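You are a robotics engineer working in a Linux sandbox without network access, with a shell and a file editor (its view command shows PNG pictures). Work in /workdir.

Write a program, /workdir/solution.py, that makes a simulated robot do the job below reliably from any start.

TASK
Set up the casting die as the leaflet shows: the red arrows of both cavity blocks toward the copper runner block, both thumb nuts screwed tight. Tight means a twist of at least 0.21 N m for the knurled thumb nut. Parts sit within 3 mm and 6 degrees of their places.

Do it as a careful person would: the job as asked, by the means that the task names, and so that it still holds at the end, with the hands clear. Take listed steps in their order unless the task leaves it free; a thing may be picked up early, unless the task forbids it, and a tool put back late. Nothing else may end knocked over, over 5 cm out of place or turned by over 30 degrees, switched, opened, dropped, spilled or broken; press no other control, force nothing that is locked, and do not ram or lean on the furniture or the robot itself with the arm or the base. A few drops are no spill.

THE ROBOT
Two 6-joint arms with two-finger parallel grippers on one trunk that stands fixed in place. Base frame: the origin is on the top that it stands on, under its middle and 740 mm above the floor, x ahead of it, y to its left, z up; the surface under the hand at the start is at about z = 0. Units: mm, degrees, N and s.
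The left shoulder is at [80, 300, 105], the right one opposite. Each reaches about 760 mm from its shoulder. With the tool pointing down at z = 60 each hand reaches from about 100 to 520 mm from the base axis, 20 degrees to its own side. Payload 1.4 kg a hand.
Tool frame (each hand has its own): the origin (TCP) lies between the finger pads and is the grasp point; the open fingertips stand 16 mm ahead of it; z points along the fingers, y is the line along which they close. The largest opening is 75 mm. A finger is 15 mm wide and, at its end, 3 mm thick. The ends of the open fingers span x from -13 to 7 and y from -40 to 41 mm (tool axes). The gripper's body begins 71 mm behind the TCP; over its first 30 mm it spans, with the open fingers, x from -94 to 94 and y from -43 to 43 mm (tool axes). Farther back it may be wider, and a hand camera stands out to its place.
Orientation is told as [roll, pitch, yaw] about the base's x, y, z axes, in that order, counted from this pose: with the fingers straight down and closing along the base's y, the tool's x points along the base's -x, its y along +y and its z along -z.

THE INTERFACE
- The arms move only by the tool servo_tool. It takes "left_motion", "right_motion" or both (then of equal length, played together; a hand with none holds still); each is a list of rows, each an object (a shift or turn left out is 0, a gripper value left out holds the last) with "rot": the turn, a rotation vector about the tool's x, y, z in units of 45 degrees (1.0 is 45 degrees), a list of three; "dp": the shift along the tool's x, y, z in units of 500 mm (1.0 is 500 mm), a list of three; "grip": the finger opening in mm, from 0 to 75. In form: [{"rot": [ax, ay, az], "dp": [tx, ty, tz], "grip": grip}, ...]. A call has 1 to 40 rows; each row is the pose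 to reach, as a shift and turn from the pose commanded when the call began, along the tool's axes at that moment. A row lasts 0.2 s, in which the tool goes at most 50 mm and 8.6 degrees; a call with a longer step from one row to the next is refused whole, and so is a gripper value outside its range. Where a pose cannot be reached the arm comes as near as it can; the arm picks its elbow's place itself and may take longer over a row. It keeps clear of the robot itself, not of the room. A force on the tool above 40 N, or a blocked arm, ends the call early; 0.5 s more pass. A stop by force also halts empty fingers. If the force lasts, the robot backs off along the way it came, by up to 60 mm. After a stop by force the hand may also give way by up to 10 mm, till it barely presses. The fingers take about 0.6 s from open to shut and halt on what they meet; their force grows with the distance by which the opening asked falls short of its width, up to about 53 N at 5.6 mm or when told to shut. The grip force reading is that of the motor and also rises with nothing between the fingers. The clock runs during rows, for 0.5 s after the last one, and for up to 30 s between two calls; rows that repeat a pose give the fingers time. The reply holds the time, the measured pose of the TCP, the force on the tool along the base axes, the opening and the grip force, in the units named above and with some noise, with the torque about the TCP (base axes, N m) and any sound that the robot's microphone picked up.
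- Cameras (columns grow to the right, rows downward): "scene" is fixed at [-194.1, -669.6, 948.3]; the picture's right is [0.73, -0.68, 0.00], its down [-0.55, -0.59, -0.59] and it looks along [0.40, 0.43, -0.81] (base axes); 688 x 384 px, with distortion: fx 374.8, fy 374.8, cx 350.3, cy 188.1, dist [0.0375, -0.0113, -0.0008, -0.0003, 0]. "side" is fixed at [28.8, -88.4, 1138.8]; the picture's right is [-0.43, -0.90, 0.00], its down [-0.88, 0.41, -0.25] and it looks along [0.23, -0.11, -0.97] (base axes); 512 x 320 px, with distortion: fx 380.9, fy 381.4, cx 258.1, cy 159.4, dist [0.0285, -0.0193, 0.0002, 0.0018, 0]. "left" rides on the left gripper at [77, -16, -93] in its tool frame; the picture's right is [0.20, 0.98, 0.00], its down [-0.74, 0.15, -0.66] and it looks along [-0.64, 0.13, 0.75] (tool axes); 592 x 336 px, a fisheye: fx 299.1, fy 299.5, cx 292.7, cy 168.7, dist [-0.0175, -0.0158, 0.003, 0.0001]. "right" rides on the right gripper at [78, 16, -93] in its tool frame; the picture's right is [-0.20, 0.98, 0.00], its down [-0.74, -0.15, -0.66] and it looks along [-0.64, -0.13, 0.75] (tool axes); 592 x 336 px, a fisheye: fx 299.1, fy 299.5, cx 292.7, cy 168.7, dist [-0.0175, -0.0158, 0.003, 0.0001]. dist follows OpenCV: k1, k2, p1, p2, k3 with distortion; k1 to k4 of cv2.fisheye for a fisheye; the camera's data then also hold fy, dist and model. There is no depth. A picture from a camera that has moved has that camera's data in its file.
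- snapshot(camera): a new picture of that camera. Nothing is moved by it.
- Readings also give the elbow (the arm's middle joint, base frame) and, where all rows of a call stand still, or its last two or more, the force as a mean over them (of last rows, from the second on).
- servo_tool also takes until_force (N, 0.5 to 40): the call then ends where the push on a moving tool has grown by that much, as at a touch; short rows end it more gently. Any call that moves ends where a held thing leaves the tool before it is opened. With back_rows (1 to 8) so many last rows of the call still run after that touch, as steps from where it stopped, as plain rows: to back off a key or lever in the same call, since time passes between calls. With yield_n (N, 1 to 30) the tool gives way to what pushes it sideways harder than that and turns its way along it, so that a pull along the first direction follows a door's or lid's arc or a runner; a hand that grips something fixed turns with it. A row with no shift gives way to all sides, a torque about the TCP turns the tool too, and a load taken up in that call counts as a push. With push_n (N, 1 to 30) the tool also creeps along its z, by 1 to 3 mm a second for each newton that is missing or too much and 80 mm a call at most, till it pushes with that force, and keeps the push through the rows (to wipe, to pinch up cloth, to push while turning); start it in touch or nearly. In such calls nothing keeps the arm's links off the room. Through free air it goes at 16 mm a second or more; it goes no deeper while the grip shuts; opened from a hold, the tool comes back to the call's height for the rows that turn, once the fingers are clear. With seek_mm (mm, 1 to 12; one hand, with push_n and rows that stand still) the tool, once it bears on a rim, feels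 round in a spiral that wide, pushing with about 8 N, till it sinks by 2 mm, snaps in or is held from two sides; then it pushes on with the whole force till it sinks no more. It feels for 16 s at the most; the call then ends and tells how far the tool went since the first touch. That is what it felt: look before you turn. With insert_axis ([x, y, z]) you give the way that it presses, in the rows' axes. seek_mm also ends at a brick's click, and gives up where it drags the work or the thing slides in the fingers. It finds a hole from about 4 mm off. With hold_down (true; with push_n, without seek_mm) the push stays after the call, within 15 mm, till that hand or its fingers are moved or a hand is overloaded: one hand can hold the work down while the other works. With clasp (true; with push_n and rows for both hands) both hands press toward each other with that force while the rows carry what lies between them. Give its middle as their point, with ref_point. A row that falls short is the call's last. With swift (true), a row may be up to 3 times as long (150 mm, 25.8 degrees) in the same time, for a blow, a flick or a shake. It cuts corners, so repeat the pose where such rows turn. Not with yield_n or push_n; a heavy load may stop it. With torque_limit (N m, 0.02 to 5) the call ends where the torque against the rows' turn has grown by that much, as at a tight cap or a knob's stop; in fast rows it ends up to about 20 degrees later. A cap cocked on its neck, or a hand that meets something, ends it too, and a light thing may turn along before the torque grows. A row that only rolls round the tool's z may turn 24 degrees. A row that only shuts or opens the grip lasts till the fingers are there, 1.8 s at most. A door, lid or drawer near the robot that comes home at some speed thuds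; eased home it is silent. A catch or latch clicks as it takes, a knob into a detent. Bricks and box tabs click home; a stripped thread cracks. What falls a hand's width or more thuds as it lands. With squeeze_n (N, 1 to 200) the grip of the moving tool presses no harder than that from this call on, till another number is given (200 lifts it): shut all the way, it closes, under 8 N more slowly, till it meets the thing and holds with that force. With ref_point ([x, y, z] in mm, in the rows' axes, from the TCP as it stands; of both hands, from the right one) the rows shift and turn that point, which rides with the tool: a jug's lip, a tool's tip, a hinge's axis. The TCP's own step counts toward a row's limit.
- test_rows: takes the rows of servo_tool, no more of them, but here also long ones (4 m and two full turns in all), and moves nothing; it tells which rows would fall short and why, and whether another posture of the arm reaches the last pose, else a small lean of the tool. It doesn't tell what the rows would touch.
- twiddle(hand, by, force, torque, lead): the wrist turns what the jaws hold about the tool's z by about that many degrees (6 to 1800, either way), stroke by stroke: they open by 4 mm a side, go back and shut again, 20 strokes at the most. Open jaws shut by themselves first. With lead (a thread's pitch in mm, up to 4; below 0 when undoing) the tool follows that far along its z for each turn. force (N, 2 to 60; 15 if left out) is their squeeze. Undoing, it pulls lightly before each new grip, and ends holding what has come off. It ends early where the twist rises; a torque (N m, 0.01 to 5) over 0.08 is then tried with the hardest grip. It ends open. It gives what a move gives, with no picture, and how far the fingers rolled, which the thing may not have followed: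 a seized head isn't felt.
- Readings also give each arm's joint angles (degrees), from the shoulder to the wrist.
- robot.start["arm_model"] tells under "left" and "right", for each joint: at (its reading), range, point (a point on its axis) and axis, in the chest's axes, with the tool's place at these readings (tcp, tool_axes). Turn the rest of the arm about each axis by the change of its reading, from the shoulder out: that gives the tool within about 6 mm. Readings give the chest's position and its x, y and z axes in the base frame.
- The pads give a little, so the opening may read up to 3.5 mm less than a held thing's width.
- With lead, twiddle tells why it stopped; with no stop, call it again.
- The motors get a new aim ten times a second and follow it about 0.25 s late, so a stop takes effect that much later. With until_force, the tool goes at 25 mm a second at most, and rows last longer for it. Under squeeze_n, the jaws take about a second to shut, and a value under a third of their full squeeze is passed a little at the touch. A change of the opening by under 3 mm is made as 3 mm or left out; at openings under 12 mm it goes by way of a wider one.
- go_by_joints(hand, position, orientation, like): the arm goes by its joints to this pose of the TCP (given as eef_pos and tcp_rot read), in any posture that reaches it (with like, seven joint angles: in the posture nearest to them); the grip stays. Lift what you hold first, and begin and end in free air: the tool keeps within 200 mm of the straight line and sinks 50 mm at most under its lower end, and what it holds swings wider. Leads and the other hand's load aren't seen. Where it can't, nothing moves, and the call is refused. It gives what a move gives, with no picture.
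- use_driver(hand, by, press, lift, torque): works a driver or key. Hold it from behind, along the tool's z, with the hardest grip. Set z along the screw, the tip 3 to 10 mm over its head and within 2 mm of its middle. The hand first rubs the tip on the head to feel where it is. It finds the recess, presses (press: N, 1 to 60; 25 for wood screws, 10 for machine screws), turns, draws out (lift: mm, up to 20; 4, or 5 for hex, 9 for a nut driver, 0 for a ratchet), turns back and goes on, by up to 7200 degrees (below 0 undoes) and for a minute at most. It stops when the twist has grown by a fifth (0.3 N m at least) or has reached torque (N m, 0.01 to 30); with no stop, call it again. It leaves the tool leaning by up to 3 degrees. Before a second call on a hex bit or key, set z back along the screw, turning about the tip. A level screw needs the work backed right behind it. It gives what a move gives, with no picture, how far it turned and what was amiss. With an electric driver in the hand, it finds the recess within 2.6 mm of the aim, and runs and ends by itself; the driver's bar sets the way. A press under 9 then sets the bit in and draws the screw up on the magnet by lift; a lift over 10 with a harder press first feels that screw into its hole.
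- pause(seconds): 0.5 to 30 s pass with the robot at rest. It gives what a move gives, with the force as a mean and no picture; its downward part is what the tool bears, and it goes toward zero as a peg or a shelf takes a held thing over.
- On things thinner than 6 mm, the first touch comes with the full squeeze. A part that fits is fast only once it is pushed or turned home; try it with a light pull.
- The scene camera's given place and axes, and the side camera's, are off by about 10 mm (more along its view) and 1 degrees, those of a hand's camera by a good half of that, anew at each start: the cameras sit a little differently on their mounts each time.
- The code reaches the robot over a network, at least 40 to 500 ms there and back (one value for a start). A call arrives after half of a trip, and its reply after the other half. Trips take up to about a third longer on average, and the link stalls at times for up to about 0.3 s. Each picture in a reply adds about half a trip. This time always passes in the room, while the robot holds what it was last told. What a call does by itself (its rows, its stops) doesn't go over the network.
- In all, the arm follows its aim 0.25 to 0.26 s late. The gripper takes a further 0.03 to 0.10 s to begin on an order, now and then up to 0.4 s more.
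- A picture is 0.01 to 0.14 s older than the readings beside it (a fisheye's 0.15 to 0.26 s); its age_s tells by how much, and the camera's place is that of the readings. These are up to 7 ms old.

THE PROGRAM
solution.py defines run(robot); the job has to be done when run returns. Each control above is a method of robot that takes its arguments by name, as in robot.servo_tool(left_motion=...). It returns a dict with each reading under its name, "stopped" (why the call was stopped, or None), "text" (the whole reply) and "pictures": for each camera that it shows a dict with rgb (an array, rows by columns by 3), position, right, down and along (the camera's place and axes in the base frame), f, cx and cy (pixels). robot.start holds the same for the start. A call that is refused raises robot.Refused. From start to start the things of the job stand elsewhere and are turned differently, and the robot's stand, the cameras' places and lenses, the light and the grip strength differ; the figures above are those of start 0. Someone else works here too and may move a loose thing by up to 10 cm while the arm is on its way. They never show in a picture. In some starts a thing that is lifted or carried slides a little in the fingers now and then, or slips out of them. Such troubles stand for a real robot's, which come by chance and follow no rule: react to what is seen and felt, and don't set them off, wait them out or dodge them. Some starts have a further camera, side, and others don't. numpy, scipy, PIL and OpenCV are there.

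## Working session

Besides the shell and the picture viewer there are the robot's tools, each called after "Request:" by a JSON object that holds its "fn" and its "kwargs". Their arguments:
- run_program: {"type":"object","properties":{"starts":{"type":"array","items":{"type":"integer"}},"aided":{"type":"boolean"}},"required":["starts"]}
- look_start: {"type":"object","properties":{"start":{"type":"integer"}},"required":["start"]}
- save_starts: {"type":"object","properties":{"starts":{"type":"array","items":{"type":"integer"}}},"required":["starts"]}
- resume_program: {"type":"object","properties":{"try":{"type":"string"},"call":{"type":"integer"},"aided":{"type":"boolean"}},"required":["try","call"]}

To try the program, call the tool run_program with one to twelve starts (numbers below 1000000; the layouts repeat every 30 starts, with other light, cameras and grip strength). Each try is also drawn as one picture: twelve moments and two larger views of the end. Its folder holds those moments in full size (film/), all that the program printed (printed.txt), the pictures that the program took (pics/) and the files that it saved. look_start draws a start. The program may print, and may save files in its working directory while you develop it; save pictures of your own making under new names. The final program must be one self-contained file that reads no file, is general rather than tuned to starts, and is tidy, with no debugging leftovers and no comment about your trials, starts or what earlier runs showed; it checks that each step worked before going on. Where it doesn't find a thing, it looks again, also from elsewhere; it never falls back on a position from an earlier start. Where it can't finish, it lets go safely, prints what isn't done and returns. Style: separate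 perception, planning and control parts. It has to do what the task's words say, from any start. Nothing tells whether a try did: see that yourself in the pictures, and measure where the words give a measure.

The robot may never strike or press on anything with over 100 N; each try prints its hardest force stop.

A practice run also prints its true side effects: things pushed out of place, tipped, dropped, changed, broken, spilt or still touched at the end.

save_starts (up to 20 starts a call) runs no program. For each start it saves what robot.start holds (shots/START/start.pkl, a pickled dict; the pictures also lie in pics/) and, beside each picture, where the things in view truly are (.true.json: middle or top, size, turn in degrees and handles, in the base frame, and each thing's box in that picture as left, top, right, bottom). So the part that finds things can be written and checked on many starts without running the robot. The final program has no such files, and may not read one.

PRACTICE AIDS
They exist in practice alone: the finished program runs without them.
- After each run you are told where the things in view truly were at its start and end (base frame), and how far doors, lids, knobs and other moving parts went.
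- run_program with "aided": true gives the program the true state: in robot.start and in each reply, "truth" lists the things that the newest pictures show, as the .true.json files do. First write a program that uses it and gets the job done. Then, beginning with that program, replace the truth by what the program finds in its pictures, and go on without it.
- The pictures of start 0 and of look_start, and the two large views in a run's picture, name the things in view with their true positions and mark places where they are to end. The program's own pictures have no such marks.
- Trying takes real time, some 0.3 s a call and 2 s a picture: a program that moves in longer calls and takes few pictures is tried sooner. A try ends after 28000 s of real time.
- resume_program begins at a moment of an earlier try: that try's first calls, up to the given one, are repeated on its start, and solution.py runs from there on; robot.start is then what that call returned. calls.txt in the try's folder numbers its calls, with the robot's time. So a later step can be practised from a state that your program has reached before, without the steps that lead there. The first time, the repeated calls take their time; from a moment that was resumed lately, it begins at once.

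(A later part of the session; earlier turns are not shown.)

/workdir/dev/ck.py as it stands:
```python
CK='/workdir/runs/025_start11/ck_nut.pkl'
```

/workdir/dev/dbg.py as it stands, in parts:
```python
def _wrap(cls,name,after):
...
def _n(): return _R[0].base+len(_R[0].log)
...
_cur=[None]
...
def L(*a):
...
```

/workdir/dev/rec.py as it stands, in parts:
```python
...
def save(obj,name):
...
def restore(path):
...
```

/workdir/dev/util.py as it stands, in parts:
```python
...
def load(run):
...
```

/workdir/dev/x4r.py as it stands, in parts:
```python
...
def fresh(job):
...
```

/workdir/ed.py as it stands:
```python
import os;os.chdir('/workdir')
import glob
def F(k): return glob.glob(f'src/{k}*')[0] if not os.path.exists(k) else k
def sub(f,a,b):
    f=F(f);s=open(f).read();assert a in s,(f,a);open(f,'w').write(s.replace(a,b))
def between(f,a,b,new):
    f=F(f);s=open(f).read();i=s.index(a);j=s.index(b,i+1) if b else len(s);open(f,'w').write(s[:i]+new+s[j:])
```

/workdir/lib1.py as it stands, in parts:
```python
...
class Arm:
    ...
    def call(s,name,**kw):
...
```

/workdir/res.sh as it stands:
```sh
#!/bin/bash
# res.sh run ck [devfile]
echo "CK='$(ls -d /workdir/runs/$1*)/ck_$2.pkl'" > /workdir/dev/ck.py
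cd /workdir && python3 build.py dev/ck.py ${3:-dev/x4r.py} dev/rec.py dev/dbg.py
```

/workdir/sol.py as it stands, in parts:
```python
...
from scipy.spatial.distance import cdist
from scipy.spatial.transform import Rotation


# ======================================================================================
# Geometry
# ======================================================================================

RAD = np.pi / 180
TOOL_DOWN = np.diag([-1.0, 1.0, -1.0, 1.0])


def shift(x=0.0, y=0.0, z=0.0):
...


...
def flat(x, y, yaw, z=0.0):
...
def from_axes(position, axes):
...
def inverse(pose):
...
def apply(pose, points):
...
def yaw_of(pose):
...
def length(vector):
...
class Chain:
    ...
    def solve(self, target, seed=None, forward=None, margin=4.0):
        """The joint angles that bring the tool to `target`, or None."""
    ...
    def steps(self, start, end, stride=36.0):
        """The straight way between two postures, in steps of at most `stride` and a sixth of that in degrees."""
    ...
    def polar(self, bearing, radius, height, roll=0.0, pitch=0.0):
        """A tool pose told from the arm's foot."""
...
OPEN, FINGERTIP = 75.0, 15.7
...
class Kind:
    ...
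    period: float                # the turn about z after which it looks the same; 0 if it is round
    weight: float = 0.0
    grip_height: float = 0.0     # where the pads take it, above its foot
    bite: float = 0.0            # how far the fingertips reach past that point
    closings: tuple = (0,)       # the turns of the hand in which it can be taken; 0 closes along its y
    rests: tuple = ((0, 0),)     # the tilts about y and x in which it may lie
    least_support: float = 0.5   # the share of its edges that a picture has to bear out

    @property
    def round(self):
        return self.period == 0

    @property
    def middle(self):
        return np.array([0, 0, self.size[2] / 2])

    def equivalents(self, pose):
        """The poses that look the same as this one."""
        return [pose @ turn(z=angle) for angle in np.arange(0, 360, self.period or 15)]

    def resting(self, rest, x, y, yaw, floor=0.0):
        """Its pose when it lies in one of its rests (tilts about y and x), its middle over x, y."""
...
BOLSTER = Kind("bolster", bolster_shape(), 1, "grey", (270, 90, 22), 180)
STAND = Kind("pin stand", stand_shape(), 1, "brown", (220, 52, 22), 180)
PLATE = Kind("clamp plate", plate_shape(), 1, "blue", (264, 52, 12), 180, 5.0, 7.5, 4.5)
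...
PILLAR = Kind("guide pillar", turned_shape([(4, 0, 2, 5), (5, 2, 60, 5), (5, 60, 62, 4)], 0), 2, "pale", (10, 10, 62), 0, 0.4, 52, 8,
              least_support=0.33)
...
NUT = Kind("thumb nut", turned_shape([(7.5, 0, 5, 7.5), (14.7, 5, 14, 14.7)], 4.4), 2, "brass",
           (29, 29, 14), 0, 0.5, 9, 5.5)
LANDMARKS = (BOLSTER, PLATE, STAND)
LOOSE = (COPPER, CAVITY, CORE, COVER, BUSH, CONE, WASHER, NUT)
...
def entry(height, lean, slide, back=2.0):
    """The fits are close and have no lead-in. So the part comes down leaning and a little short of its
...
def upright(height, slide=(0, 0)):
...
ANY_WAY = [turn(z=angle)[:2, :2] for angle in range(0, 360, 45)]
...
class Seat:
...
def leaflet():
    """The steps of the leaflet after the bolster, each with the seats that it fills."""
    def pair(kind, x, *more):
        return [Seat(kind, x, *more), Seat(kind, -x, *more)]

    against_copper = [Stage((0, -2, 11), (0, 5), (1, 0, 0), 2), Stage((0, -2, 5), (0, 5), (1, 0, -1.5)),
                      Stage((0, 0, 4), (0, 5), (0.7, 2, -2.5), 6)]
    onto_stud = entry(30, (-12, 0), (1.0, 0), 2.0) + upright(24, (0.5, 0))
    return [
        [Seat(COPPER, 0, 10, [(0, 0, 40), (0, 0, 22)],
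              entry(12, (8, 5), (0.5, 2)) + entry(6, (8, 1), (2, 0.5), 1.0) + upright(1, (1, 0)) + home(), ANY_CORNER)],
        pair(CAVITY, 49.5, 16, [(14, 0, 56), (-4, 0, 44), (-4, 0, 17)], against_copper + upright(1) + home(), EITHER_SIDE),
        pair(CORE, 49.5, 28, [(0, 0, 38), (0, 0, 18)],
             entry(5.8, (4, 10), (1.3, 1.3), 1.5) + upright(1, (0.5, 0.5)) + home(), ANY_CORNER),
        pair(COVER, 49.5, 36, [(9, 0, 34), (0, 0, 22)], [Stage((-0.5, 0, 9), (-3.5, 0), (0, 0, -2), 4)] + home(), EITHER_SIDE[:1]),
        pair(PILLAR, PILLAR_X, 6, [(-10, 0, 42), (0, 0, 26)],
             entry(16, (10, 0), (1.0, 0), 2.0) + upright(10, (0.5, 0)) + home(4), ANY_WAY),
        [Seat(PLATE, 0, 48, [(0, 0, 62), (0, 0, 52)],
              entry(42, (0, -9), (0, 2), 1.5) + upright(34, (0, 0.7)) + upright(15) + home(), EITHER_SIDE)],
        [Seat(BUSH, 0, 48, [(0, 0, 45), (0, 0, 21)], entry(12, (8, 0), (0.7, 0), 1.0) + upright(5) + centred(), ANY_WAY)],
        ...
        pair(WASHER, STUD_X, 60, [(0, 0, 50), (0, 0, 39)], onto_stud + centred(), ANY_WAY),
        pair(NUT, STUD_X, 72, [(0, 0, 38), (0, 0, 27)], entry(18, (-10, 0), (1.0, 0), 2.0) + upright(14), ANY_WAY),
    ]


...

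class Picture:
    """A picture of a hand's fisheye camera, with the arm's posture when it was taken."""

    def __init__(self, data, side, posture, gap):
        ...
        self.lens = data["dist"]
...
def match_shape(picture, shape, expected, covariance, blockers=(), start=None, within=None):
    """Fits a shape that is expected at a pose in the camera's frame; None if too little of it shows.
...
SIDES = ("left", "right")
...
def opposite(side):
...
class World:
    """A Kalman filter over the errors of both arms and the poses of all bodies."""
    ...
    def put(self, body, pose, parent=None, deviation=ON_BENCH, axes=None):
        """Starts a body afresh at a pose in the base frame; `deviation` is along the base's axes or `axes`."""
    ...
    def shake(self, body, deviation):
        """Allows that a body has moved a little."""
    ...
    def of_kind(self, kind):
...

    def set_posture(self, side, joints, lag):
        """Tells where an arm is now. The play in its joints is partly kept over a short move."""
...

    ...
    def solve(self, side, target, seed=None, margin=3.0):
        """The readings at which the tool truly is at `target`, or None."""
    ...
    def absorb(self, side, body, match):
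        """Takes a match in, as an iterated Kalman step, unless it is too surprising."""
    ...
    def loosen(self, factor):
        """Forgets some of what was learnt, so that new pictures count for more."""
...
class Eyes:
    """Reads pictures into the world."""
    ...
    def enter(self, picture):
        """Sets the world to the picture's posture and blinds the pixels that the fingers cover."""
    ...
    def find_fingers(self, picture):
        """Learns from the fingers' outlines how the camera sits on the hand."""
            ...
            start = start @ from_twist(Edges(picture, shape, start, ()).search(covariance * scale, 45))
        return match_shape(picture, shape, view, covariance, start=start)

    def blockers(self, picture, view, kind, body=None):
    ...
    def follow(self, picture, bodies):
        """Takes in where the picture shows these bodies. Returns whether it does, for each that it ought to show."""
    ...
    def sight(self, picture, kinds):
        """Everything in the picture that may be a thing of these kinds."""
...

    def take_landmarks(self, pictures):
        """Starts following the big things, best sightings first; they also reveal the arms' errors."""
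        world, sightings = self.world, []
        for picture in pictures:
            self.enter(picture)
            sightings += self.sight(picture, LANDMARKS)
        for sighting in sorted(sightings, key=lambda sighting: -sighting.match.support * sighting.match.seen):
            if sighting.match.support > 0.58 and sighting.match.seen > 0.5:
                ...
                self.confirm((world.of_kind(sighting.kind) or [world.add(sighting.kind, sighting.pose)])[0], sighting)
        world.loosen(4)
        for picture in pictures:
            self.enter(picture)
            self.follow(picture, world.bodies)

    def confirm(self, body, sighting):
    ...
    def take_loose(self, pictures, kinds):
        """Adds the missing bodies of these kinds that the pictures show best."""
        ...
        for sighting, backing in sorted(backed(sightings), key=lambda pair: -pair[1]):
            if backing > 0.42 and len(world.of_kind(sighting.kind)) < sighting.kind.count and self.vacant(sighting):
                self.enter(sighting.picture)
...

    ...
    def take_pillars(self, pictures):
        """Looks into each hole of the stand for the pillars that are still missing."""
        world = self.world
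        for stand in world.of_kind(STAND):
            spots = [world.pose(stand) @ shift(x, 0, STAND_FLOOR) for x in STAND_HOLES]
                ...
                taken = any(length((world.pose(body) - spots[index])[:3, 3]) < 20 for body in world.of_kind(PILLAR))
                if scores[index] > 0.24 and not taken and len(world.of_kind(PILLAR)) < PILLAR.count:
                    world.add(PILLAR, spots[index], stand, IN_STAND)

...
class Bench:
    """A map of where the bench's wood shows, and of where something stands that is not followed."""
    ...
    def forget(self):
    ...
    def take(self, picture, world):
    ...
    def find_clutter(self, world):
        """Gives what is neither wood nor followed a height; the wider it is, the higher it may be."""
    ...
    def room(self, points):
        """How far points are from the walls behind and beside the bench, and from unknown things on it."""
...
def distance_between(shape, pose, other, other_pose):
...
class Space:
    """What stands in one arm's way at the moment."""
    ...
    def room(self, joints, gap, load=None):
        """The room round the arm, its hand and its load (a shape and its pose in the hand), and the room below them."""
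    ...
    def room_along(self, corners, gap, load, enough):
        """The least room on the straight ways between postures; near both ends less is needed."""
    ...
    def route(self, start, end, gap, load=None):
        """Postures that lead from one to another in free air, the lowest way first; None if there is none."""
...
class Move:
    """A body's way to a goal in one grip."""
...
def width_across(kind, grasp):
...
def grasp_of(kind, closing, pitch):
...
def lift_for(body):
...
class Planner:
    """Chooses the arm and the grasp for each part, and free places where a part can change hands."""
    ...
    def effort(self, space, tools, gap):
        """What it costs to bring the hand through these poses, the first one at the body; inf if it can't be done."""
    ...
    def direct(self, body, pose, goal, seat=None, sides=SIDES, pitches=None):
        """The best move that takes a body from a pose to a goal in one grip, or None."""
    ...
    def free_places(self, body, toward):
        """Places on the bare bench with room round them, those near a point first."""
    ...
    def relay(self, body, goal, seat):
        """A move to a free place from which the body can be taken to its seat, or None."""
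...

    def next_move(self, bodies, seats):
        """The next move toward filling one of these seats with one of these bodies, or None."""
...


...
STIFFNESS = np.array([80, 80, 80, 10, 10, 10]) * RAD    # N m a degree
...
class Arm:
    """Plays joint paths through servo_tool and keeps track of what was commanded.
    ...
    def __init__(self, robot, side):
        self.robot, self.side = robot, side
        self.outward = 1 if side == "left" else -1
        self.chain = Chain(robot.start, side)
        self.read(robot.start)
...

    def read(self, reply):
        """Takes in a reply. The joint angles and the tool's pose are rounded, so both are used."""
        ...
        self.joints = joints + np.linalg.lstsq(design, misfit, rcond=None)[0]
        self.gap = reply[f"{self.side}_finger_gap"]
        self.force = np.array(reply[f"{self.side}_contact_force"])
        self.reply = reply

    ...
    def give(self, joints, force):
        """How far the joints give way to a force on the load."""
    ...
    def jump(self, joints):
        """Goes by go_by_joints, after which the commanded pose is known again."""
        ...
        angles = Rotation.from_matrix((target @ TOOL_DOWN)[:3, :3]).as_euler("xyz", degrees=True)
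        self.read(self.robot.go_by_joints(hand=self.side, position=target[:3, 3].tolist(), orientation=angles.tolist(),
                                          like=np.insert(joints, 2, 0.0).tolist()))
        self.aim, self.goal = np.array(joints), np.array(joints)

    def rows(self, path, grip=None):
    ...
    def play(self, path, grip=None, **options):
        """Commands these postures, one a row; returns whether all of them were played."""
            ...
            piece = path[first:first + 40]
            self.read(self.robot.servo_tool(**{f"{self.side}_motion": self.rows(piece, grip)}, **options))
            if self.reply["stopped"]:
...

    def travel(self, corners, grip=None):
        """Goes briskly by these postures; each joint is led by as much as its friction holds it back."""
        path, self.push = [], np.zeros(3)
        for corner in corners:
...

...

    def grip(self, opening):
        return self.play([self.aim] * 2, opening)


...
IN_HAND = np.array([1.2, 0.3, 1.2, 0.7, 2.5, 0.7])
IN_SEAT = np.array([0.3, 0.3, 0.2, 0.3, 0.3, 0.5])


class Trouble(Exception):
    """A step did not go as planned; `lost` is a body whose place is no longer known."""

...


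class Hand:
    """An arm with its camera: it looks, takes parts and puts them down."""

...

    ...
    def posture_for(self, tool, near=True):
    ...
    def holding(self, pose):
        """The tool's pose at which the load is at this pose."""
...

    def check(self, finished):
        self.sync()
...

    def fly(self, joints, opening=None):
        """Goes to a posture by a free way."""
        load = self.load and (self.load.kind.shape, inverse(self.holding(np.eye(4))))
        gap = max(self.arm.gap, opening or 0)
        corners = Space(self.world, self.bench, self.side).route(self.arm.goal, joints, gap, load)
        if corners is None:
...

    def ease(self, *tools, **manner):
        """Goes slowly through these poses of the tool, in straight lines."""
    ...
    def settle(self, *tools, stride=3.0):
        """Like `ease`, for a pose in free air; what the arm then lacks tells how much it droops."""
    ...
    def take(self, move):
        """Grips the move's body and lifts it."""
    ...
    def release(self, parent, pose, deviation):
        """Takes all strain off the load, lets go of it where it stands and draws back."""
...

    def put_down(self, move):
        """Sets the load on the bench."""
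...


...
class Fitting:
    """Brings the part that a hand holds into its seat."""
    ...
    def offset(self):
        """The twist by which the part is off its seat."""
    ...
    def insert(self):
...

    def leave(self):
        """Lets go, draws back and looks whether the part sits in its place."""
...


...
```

```bash
cd /workdir && cat > src/66_screwing.py <<'E'
# ======================================================================================
# Control: screwing a nut down
# ======================================================================================

THREAD_PITCH = 1.25
ROLL_STEP = 8.0
LIGHT_SQUEEZE, HARD_SQUEEZE = 11, 46
TIGHT, SURELY_TIGHT = 0.21, 0.32    # N m


class Screwing:
    """Turns a nut that is on its stud, stroke by stroke.

    The pads slip round the nut at about 0.01 N m for each newton of squeeze, so they act as a clutch.
    """

    def __init__(self, hand, seat):
        self.hand, self.arm, self.world, self.seat, self.nut = hand, hand.arm, hand.world, seat, seat.body
        self.twist = 0.0

    @property
    def frame(self):
        return self.world.pose(self.nut.parent) @ self.seat.pose

    @property
    def height(self):
        return (inverse(self.frame) @ self.world.pose(self.nut))[2, 3]

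    def tool_for(self, yaw, lift=0.0):
        return self.frame @ shift(z=self.height + lift - 2) @ grasp_of(NUT, yaw, 0)

    def sweep(self):
        """The yaws and postures of the longest clockwise stroke round the nut."""
        side, space = self.hand.side, Space(self.world, self.hand.bench, self.hand.side, self.nut)
        ahead = self.arm.chain.bearing(self.frame[:3, 3]) - yaw_of(self.frame)
        runs = [[]]
        for yaw in ahead + np.arange(128, -129, -ROLL_STEP):
            joints = self.world.solve(side, self.tool_for(yaw), runs[-1][-1][1] if runs[-1] else None, margin=5)
            if joints is not None and space.room(joints, NUT.size[0] + 14)[0] > 3:
                runs[-1].append((yaw, joints))
            else:
                runs.append([])
        longest = max(runs, key=len)
        if len(longest) < 5:
            raise Trouble(f"the {side} hand has no room to turn the nut")
        return [yaw for yaw, _ in longest], [joints for _, joints in longest]

    def look(self):
        self.world.shake(self.nut, np.array([0, 0, 1.0, 0, 0, 0]))
        self.hand.look(self.nut)

    def reach(self):
        """Brings the open fingers round the nut."""
        yaws, _ = self.sweep()
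        yaw = yaws[len(yaws) // 2]
        self.hand.fly(self.hand.posture_for(self.tool_for(yaw, 36), near=False), NUT.size[0] + 14)
        self.look()
        self.hand.settle(self.tool_for(yaw, 22))
        self.look()
        self.hand.settle(self.tool_for(yaw))

    def leave(self):
        self.hand.ease(shift(z=36) @ self.world.pose(self.hand.side), stride=4, fading=2)

    def wind_back(self):
        """Turns the open hand to the start of a stroke; returns the stroke's postures."""
        _, postures = self.sweep()
        nearest = np.abs(np.array(postures) - self.arm.goal).max(axis=1).argmin()
        self.hand.check(self.arm.travel(postures[nearest::-1]))
        self.hand.settle()
        self.look()
        return postures

    def turn(self, postures):
        """Turns through these postures; returns the twist that is felt at the end, or None if the pads let go."""
        finished = self.arm.travel(postures[1:], push=DOWN)
        self.hand.sync()
        if not finished:
            return None
        lag = self.arm.goal - self.arm.joints + self.arm.give(self.arm.goal, DOWN)
        by_lag = STIFFNESS * lag @ (postures[-1] - postures[-2]) / ROLL_STEP
        return (by_lag + self.arm.torque[2] - JOINT_FRICTION_TORQUE) / 2

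    def let_go(self):
        self.hand.check(self.arm.grip(NUT.size[0] + 11))

    def stroke(self):
        """One light stroke; returns how far that takes a free nut down."""
        postures = self.wind_back()
        self.hand.check(self.arm.grip(0, LIGHT_SQUEEZE))
        self.turn(postures)
        self.let_go()
        return (len(postures) - 1) * ROLL_STEP / 360 * THREAD_PITCH

    def run_down(self):
        """Runs the nut down to just above its washer."""
        spare = self.height + 6
        while self.height > 2.1:
            spare -= self.stroke()
            if spare < 0:
                raise Trouble("the nut doesn't run down")

    def snug(self):
        self.look()
        left = self.height + 0.6
        while left > 0:
            left -= self.stroke()

    def tighten(self):
        """Turns with a hard grip till a firm twist is felt twice."""
        felt = []
        for squeeze in (HARD_SQUEEZE,) * 3 + (FULL_SQUEEZE,) * 3:
            postures = self.wind_back()
            self.hand.check(self.arm.grip(0, squeeze))
            for first in range(0, len(postures) - 3, 3):
                twist = self.turn(postures[first:first + 4])
                if twist is None:
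                    break
                felt.append(twist)
                self.twist = sorted([0.0] + felt[-4:])[-2]
                if self.twist > SURELY_TIGHT:
                    break
            self.let_go()
            if self.twist > SURELY_TIGHT:
                return
        if self.twist < TIGHT:
            raise Trouble("the nut doesn't get tight")
E
cat > src/68_scout.py <<'E'
# ======================================================================================
# Control: looking round
# ======================================================================================

# Poses to look from, the inner ones first: bearing (outward), radius, height, roll (outward), pitch.
VIEWS = [(-10, 220, 150, 0, 0), (-30, 330, 190, 0, -15), (-30, 200, 145, -60, 0), (-70, 200, 145, -40, 0),
         (0, 200, 145, -110, 0), (0, 200, 145, -60, 0), (0, 200, 145, 110, 0), (15, 200, 145, 60, 0),
         (35, 330, 190, 0, -15), (60, 290, 145, -110, 0), (90, 290, 145, -110, 0), (60, 330, 190, 0, -15),
         (75, 200, 145, 60, 0)]
MORE_VIEWS = [(bearing, radius, 135, roll, pitch) for bearing in (-55, -20, 15, 50, 85)
              for radius, roll, pitch in ((240, 30, 0), (420, -20, -20))]
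PARKINGS = [(bearing, 170, 150, 0, 0) for bearing in (45, 30, 15, 0)]


class Scout:
    """Moves the hands' cameras about to find things, and keeps the idle arm out of the way."""

    def __init__(self, hands, world, eyes, bench):
        self.hands, self.world, self.eyes, self.bench = hands, world, eyes, bench
        self.parked = {side: self.posture(side, PARKINGS[-1]) for side in SIDES}

    def posture(self, side, view):
        bearing, radius, height, roll, pitch = view
        chain, outward = self.world.chains[side], 1 if side == "left" else -1
        return chain.solve(chain.polar(bearing * outward, radius, height, roll * outward, pitch))

    def park(self, side):
        if np.abs(self.hands[side].arm.goal - self.parked[side]).max() > 1:
            self.hands[side].fly(self.parked[side])

    def hand(self, side):
        """A hand to work with, once the other one is parked."""
        self.park(opposite(side))
        return self.hands[side]

    def survey(self):
        """Looks over the whole bench with both hands, keeping to where the bench has been seen to reach."""
        pictures = []
        for side, hand in self.hands.items():
            hand.arm.jump(self.parked[side])
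            hand.sync()
        for side, hand in self.hands.items():
            for view in VIEWS:
                joints = self.posture(side, view)
                if Space(self.world, self.bench, side).room_along([hand.arm.goal, joints, joints], OPEN, None, 15) > 15:
                    hand.check(hand.arm.travel([joints]))
                    pictures.append(hand.picture())
                    self.bench.take(pictures[-1], self.world)
            self.park(side)
        self.read(pictures)
        self.bench.forget()
        for picture in pictures:
            self.eyes.enter(picture)
            self.eyes.follow(picture, self.world.bodies)
            self.bench.take(picture, self.world)
        self.bench.find_clutter(self.world)
        self.sync()
        for side in SIDES:
            postures = [self.posture(side, view) for view in PARKINGS]
            space = Space(self.world, self.bench, side)
            self.parked[side] = max(postures, key=lambda joints: space.room(joints, OPEN)[0])

    def sync(self):
        for hand in self.hands.values():
            hand.sync()

    def read(self, pictures):
        """Finds in these pictures what is missing."""
        self.eyes.take_landmarks(pictures, self.world.missing(LANDMARKS))
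        self.eyes.take_loose(pictures, self.world.missing(LOOSE))
        self.eyes.take_pillars(pictures)
        self.sync()

    def visit(self, side, postures):
        """The pictures from those of these postures that can be reached."""
        pictures, hand = [], self.hand(side)
        for joints in postures:
            space = Space(self.world, self.bench, side)
            if joints is not None and min(space.room(joints, OPEN)) > 15 and space.route(hand.arm.goal, joints, OPEN):
                hand.fly(joints, OPEN)
                hand.look()
                pictures.append(hand.last)
        return pictures

    def look_round(self, point):
        """Pictures of a place from three sides."""
        side = min(SIDES, key=lambda side: abs(self.world.chains[side].radius(point) - 280))
        chain, postures = self.world.chains[side], []
        space = Space(self.world, self.bench, side, parked=self.parked)
        for roll in (-75, 0, 75):
            options = [chain.solve(chain.polar(chain.bearing(point), max(chain.radius(point) - back, 170), height, roll * share, pitch))
                       for back, height, share, pitch in itertools.product((0, 70, 150), (115, 150), (1, 0.4), (0, -20))]
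            postures.append(next((joints for joints in options if joints is not None and min(space.room(joints, OPEN)) > 15), None))
        return self.visit(side, postures)

    def search(self, kind, near=None):
        """Looks for the missing things of a kind: round a place first, and then all over the bench."""
        if near is not None:
            self.read(self.look_round(near))
        for views in (VIEWS, MORE_VIEWS):
            for side in sorted(SIDES, key=lambda side: 0 if near is None else self.world.chains[side].radius(near)):
                if self.world.missing([kind]):
                    self.read(self.visit(side, [self.posture(side, view) for view in views]))
E
cat > src/70_job.py <<'E'
# ======================================================================================
# The job
# ======================================================================================

MOST_TROUBLES = 7


class Job:
    def __init__(self, robot):
        arms = {side: Arm(robot, side) for side in SIDES}
        first = robot.start["pictures"]
        mounts = {side: inverse(arm.reading) @ camera_pose(first[side]) for side, arm in arms.items()}
        self.world = World({side: arm.chain for side, arm in arms.items()}, mounts)
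        eyes, bench = Eyes(self.world), Bench()
        self.hands = {side: Hand(arm, self.world, eyes, bench) for side, arm in arms.items()}
        self.scout = Scout(self.hands, self.world, eyes, bench)
        self.planner = Planner(self.world, bench, self.scout.parked)
        self.steps = leaflet()
        self.nuts = {}
        for side, arm in arms.items():
            eyes.find_fingers(Picture(first[side], side, (arm.joints, np.zeros(6)), arm.gap))

    def do(self):
        self.scout.survey()
        self.work()

    def work(self):
        for seats in self.steps:
            self.persist(self.fill, seats)
        first, second = self.steps[-1]
        for seat, action in ((second, Screwing.snug), (first, Screwing.snug), (first, Screwing.tighten),
                             (second, Screwing.tighten), (first, Screwing.tighten)):
            self.persist(self.screw, seat, action)

    def persist(self, action, *arguments):
        """Does a step; after a trouble it puts things in order and goes on."""
        trouble = None
        for _ in range(MOST_TROUBLES):
            try:
                if trouble:
                    self.recover(trouble)
                return action(*arguments)
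            except Trouble as caught:
                print(f"Trouble: {caught}")
                trouble = caught
        raise trouble

    def recover(self, trouble):
        if trouble.lost in self.world.bodies:
            self.world.lose(trouble.lost)
        self.free_hands()
        if trouble.lost:
            self.scout.search(trouble.lost.kind, trouble.lost.origin[:3, 3])

    def free_hands(self):
        """Draws the hands up out of the work and sets down what they hold."""
        for side, hand in self.hands.items():
            hand.back_off()
            if hand.load:
                self.scout.hand(side).put_down(self.planner.set_down(hand.load, side))

    def loose(self, kind):
        """The bodies of a kind that are not fitted yet; they are looked for if there are none."""
        for _ in range(2):
            bodies = [body for body in self.world.of_kind(kind) if not body.fitted]
            if bodies:
                return bodies
            self.scout.search(kind)
        raise Trouble(f"no {kind.name} is found")

    def fill(self, seats):
        """Fills the seats of one step of the leaflet."""
        self.loose(BOLSTER)
        for _ in range(8):
            free = [seat for seat in seats if not seat.body]
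            if not free:
                return
            self.carry_out(self.planner.next_move(self.loose(free[0].kind), free))
        raise Trouble(f"the {seats[0].kind.name} doesn't get to its place")

    def carry_out(self, move):
        hand = self.scout.hand(move.side)
        hand.take(move)
        if not move.seat:
            return hand.put_down(move)
        fitting = Fitting(hand, move)
        fitting.insert()
        if move.body.kind is NUT:
            fitting.let_go()
            self.nuts[move.seat] = Screwing(hand, move.seat)
            self.persist(self.screw, move.seat, Screwing.run_down)
        else:
            fitting.leave()

    def screw(self, seat, action):
        screwing = self.nuts[seat]
        if not screwing.at_nut:
            for other in self.nuts.values():
                other.leave()
            self.scout.hand(screwing.hand.side)
            screwing.reach()
        action(screwing)

    def undone(self):
        left = [f"{seat.kind.name} not in place" for seats in self.steps for seat in seats if not seat.body]
        tight = sum(screwing.twist >= TIGHT for screwing in self.nuts.values())
        return left + ["thumb nut not tight"] * (NUT.count - tight)

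    def withdraw(self):
        self.free_hands()
        for side in SIDES:
            self.scout.park(side)


def run(robot):
    job = Job(robot)
    for action in (job.do, job.withdraw):
        try:
            action()
        except Trouble as trouble:
            print(f"Stopped: {trouble}")
    print("Not done: " + ", ".join(job.undone()) if job.undone() else "The die is set up.")
E
python3 - <<'E'
from ed import *
# Trouble goes first in control, the arm raises it too
between('62','class Trouble','class Hand','')
sub('10','''RAD = np.pi''','''RAD = np.pi''')
sub('00','''from scipy.spatial.transform import Rotation
''','''from scipy.spatial.transform import Rotation


class Trouble(Exception):
    """A step did not go as planned; `lost` is a body whose place is no longer known."""

    def __init__(self, message, lost=None):
        super().__init__(message)
        self.lost = lost
''')
sub('30','''class Picture:''','''def camera_pose(data):
    return from_axes(data["position"], [data["right"], data["down"], data["along"]])


class Picture:''')
sub('38','''        return match_shape(picture, shape, view, covariance, start=start)
''','''        world.absorb(side, world.fingers[side], match_shape(picture, shape, view, covariance, start=start))
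''')
sub('38','def take_landmarks(self, pictures):','def take_landmarks(self, pictures, kinds):')
sub('38','''        world, sightings = self.world, []
        for picture in pictures:
            self.enter(picture)
            sightings += self.sight(picture, LANDMARKS)
''','''        world, sightings, first = self.world, [], not self.world.bodies
        for picture in pictures if kinds else []:
            self.enter(picture)
            sightings += self.sight(picture, kinds)
''')
sub('38','''        world.loosen(4)
        for picture in pictures:
            self.enter(picture)
            self.follow(picture, world.bodies)
''','''        if first:
            world.loosen(4)
            for picture in pictures:
                self.enter(picture)
                self.follow(picture, world.bodies)
''')
sub('38','for stand in world.of_kind(STAND):','for stand in world.of_kind(STAND) if world.missing([PILLAR]) else []:')
sub('38','len(world.of_kind(PILLAR)) < PILLAR.count','world.missing([PILLAR])')
sub('38','len(world.of_kind(sighting.kind)) < sighting.kind.count','world.missing([sighting.kind])')
sub('34','''    def set_posture''','''    def missing(self, kinds):
        return [kind for kind in kinds if len(self.of_kind(kind)) < kind.count]

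    def lose(self, body):
        """Stops following a body; its origin keeps where it was last."""
        self.put(body, self.pose(body))
        self.bodies.remove(body)

    def set_posture''')
# arm
sub('60','''DOWN = np''','''JOINT_FRICTION_TORQUE = 0.06                            # what the reading shows of it in a roll, N m
FULL_SQUEEZE = 200
DOWN = np''')
sub('60','''        self.outward = 1 if side == "left" else -1
''','')
sub('60','''        self.force = np.array(reply[f"{self.side}_contact_force"])
''','''        self.force, self.torque = reply[f"{self.side}_contact_force"], reply[f"{self.side}_ft_torque"]
''')
sub('60','''        self.read(self.robot.go_by_joints(hand=self.side, position=target[:3, 3].tolist(), orientation=angles.tolist(),
                                          like=np.insert(joints, 2, 0.0).tolist()))
''','''        self.call("go_by_joints", hand=self.side, position=target[:3, 3].tolist(), orientation=angles.tolist(),
                  like=np.insert(joints, 2, 0.0).tolist())
''')
sub('60','''self.read(self.robot.servo_tool(**{f"{self.side}_motion": self.rows(piece, grip)}, **options))''','''self.call("servo_tool", **{f"{self.side}_motion": self.rows(piece, grip)}, **options)''')
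sub('60','''    def read(self, reply):''','''    def call(self, control, **arguments):
        try:
            self.read(getattr(self.robot, control)(**arguments))
        except self.robot.Refused as refusal:
            self.goal = self.joints.copy()
            raise Trouble(f"a move of the {self.side} arm was refused: {refusal}") from refusal

    def read(self, reply):''')
sub('60','def travel(self, corners, grip=None):','def travel(self, corners, grip=None, push=(0, 0, 0)):')
sub('60','path, self.push = [], np.zeros(3)','path, self.push = [], np.array(push, float)')
sub('60','''    def grip(self, opening):
        return self.play([self.aim] * 2, opening)''','''    def grip(self, opening, squeeze=FULL_SQUEEZE):
        return self.play([self.aim] * 2, opening, squeeze_n=squeeze)''')
# hand
sub('62','''    def put_down(self, move):''','''    def back_off(self):
        """After a trouble: eases an empty grip and rises straight up till the hand is in free air."""
        self.sync()
        if np.abs(self.arm.joints - self.arm.goal).max() > 2.5:
            self.arm.goal = self.arm.joints.copy()
        if not self.load and self.arm.squeeze > 3:
            self.arm.grip(self.arm.gap + 11)
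        space = Space(self.world, self.bench, self.side)
        start = self.world.pose(self.side)
        for height in range(0, 100, 10):
            joints = self.world.solve(self.side, shift(z=height) @ start, self.arm.goal, margin=1.0)
            if joints is None:
                height -= 10
                break
            if min(space.room(joints, self.arm.gap, self.carried)) > 16:
                break
        if height > 0:
            self.ease(shift(z=height) @ start, stride=3, fading=2)

    def put_down(self, move):''')
sub('62','''        load = self.load and (self.load.kind.shape, inverse(self.holding(np.eye(4))))
''','')
sub('62','route(self.arm.goal, joints, gap, load)','route(self.arm.goal, joints, gap, self.carried)')
sub('62','''    def check(self''','''    @property
    def carried(self):
        """The load's shape and its pose in the hand, or None."""
        return self.load and (self.load.kind.shape, inverse(self.holding(np.eye(4))))

    def check(self''')
sub('60','''        self.gap = reply[f"{self.side}_finger_gap"]
''','''        self.gap, self.squeeze = reply[f"{self.side}_finger_gap"], reply[f"{self.side}_finger_force"]
''')
# screwing state
sub('66','''    def look(self):''','''    @property
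    def at_nut(self):
        return length((self.world.pose(self.hand.side) - self.tool_for(0))[:3, 3]) < 12

    def look(self):''')
sub('66','''        self.hand.ease(shift(z=36)''','''        if self.at_nut:
            self.hand.ease(shift(z=36)''')
sub('26','entry(18, (-10, 0), (1.0, 0), 2.0) + upright(14), ANY_WAY)','entry(18, (-10, 0), (1.0, 0), 2.0) + upright(12) + upright(6.5), ANY_WAY)')
between('64','    def leave',None,'''    def let_go(self):
        """Lets go of the part, which from now on counts as a piece of the die."""
        height = self.offset()[2] if self.body.kind is NUT else 0.0
        self.hand.release(self.die, self.frame @ shift(z=height) @ self.spin, IN_SEAT)
        self.seat.body, self.body.fitted = self.body, True

    def leave(self):
        """Lets go, draws back and looks whether the part sits in its place."""
        hand, out = self.hand, self.tool_for(shift(z=self.seat.lane[0][2]))
        self.let_go()
        hand.ease(out, stride=4, fading=2)
        if not hand.look(self.body).get(self.body, True):
            print(f"The {self.body.kind.name} isn't seen in its seat")
''')
sub('62','IN_SEAT = np.array([0.3, 0.3, 0.2,','IN_SEAT = np.array([0.5, 0.5, 0.25,')
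between('52','    def next_move',None,'''    def set_down(self, body, side):
        """A move that sets a held body on a free place."""
        kind, tool = body.kind, self.world.pose(side)
        grasp = inverse(self.world.pose(body)) @ tool
        space = Space(self.world, self.bench, side, body, self.parked)
        for place in itertools.islice(self.free_places(body, tool[:3, 3]), 40):
            stops = [flat(*place[:2], yaw) for yaw in range(0, 360, 30)]
            costs = [self.effort(space, [stop @ grasp, shift(z=lift_for(body)) @ stop @ grasp], width_across(kind, grasp) + 10)
                     for stop in stops]
            if min(costs) < np.inf:
                return Move(body, side, grasp, stops[np.argmin(costs)], np.eye(4), OPEN, None, min(costs))
        raise Trouble(f"there is no place to set the {kind.name} down")

    def riders(self, plate):
        """The bodies that stand on the plate or lean on it."""
        return [body for body in self.world.bodies if body.kind in LOOSE and not body.fitted
                and distance_between(body.kind.shape, self.world.pose(body), PLATE.shape, self.world.pose(plate)) < 2.5
                and apply(self.world.pose(body), body.kind.middle)[2] > body.kind.size[2] / 2 + 4]

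    def aside(self, body):
        """A move that takes a body out of the way."""
        pose = self.world.pose(body)
        for place in itertools.islice(self.free_places(body, np.array([230.0, pose[1, 3]])), 14):
            move = self.direct(body, pose, flat(*place[:2], yaw_of(pose)))
            if move:
                return move
        raise Trouble(f"the {body.kind.name} can't be taken out of the way")

    def next_move(self, bodies, seats):
        """The next move toward filling one of these seats with one of these bodies."""
        die = self.world.pose(self.world.of_kind(BOLSTER)[0])
        for rider in self.riders(bodies[0]) if bodies[0].kind is PLATE else []:
            return self.aside(rider)
        pairs = sorted(itertools.product(bodies, seats),
                       key=lambda pair: length((self.world.pose(pair[0]) - die @ pair[1].pose)[:3, 3]))
        for body, seat in pairs:
            move = self.direct(body, self.world.pose(body), die @ seat.pose, seat)
            if move:
                return move
        for body, seat in pairs:
            move = self.relay(body, die @ seat.pose, seat)
            if move:
                return move
        raise Trouble(f"no way is found to take the {bodies[0].kind.name} to its place")
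''')
# dev
open('dev/x4r.py','w').write('''def fresh(old):
    for new,o in zip(leaflet(),old.steps):
        for a,b in zip(new,o): b.lane,b.stages,b.variants,b.z=a.lane,a.stages,a.variants,a.z
    if not hasattr(old,'scout'):
        old.scout=Scout(old.hands,old.world,old.eyes,old.bench);old.scout.parked=old.parked;old.nuts={}
    return old
def run(robot):
    job=fresh(restore(CK))
    for action in (job.work,job.withdraw):
        try: action()
        except Trouble as t: print('Stopped',t)
    print(job.undone())
''')
s=open('dev/dbg.py').read()
s+='''_job=[None]
def _hook(cls,name):
    f=getattr(cls,name)
    def g(s,*a,**k):
        _job[0]=s;save(s,str(_n()));return f(s,*a,**k)
    setattr(cls,name,g)
_hook(Job,'loose')
_rc=Job.recover
def _recover(s,t):
    _cur[0]=None;L(_n(),'TROUBLE',t);print('  at',_n());save((s,t),'t'+str(_n()));return _rc(s,t)
Job.recover=_recover
_wrap(Screwing,'turn',lambda s,r,p:L('   ',_n(),'turn',len(p),r and round(r,2),'h',round(s.height,1),s.arm.torque[2],s.arm.squeeze))
_wrap(Screwing,'__init__',lambda *a:_cur.__setitem__(0,None))
_wrap(Screwing,'tighten',lambda s,r:L(_n(),'TIGHT',round(s.twist,2)))
'''
open('dev/dbg.py','w').write(s)
E
ls runs/023*/ck_[0-9]*; ./res.sh 023 507; python3 -m pyflakes sol.py
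```

```text
runs/023_start11/ck_447.pkl
runs/023_start11/ck_477.pkl
runs/023_start11/ck_507.pkl
python3.13: No module named pyflakes
```

```bash
cd /workdir && ls && wc -l src/* dev/* && cat res.sh build.py
```

```text
__pycache__
build.py
bundle0.py
dev
ed.py
geo0.py
kin0.py
lib0.py
lib1.py
pics
res.sh
runs
shots
sol.py
solution.py
src
start0
t1.py
t10.py
t11.py
t12.py
t13.py
t14.py
t15.py
t16.py
t17.py
t18.py
t19.py
t2.py
t20.py
t21.py
t22.py
t23.py
t24.py
t25.py
t26.py
t27.py
t28.py
t29.py
t3.py
t30.py
t4.py
t5.py
t6.py
t7.py
t8.py
t9.py
t_list.py
tools_montage.py
v
vis0.py
    29 src/00_head.py
    86 src/10_geometry.py
    90 src/20_chain.py
   249 src/22_shapes.py
    54 src/24_kinds.py
    88 src/26_die.py
    96 src/30_picture.py
   123 src/32_match.py
   218 src/34_world.py
    71 src/36_finder.py
   190 src/38_eyes.py
    62 src/39_bench.py
    87 src/50_space.py
   169 src/52_planner.py
   128 src/60_arm.py
   155 src/62_hand.py
    88 src/64_fitting.py
   132 src/66_screwing.py
   103 src/68_scout.py
   122 src/70_job.py
     1 dev/ck.py
    47 dev/dbg.py
    45 dev/rec.py
    42 dev/replay.py
    10 dev/survey.py
    12 dev/util.py
    17 dev/x1.py
    16 dev/x2.py
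    16 dev/x3.py
    15 dev/x4.py
    12 dev/x4r.py
    14 dev/x5.py
  2587 total
#!/bin/bash
# res.sh run ck [devfile]
echo "CK='$(ls -d /workdir/runs/$1*)/ck_$2.pkl'" > /workdir/dev/ck.py
cd /workdir && python3 build.py dev/ck.py ${3:-dev/x4r.py} dev/rec.py dev/dbg.py
import glob,sys
def build(out,extra=(),skip=()):
    parts=[open(f).read().strip('\n') for f in sorted(glob.glob('/workdir/src/*.py')) if not any(s in f for s in skip)]
    parts+=[open(f).read() for f in extra]
    open(out,'w').write('\n\n\n'.join(parts)+'\n')
if __name__=='__main__':
    build('/workdir/sol.py')
    if len(sys.argv)>1: build('/workdir/solution.py',[a for a in sys.argv[1:] if a!='final'])
```

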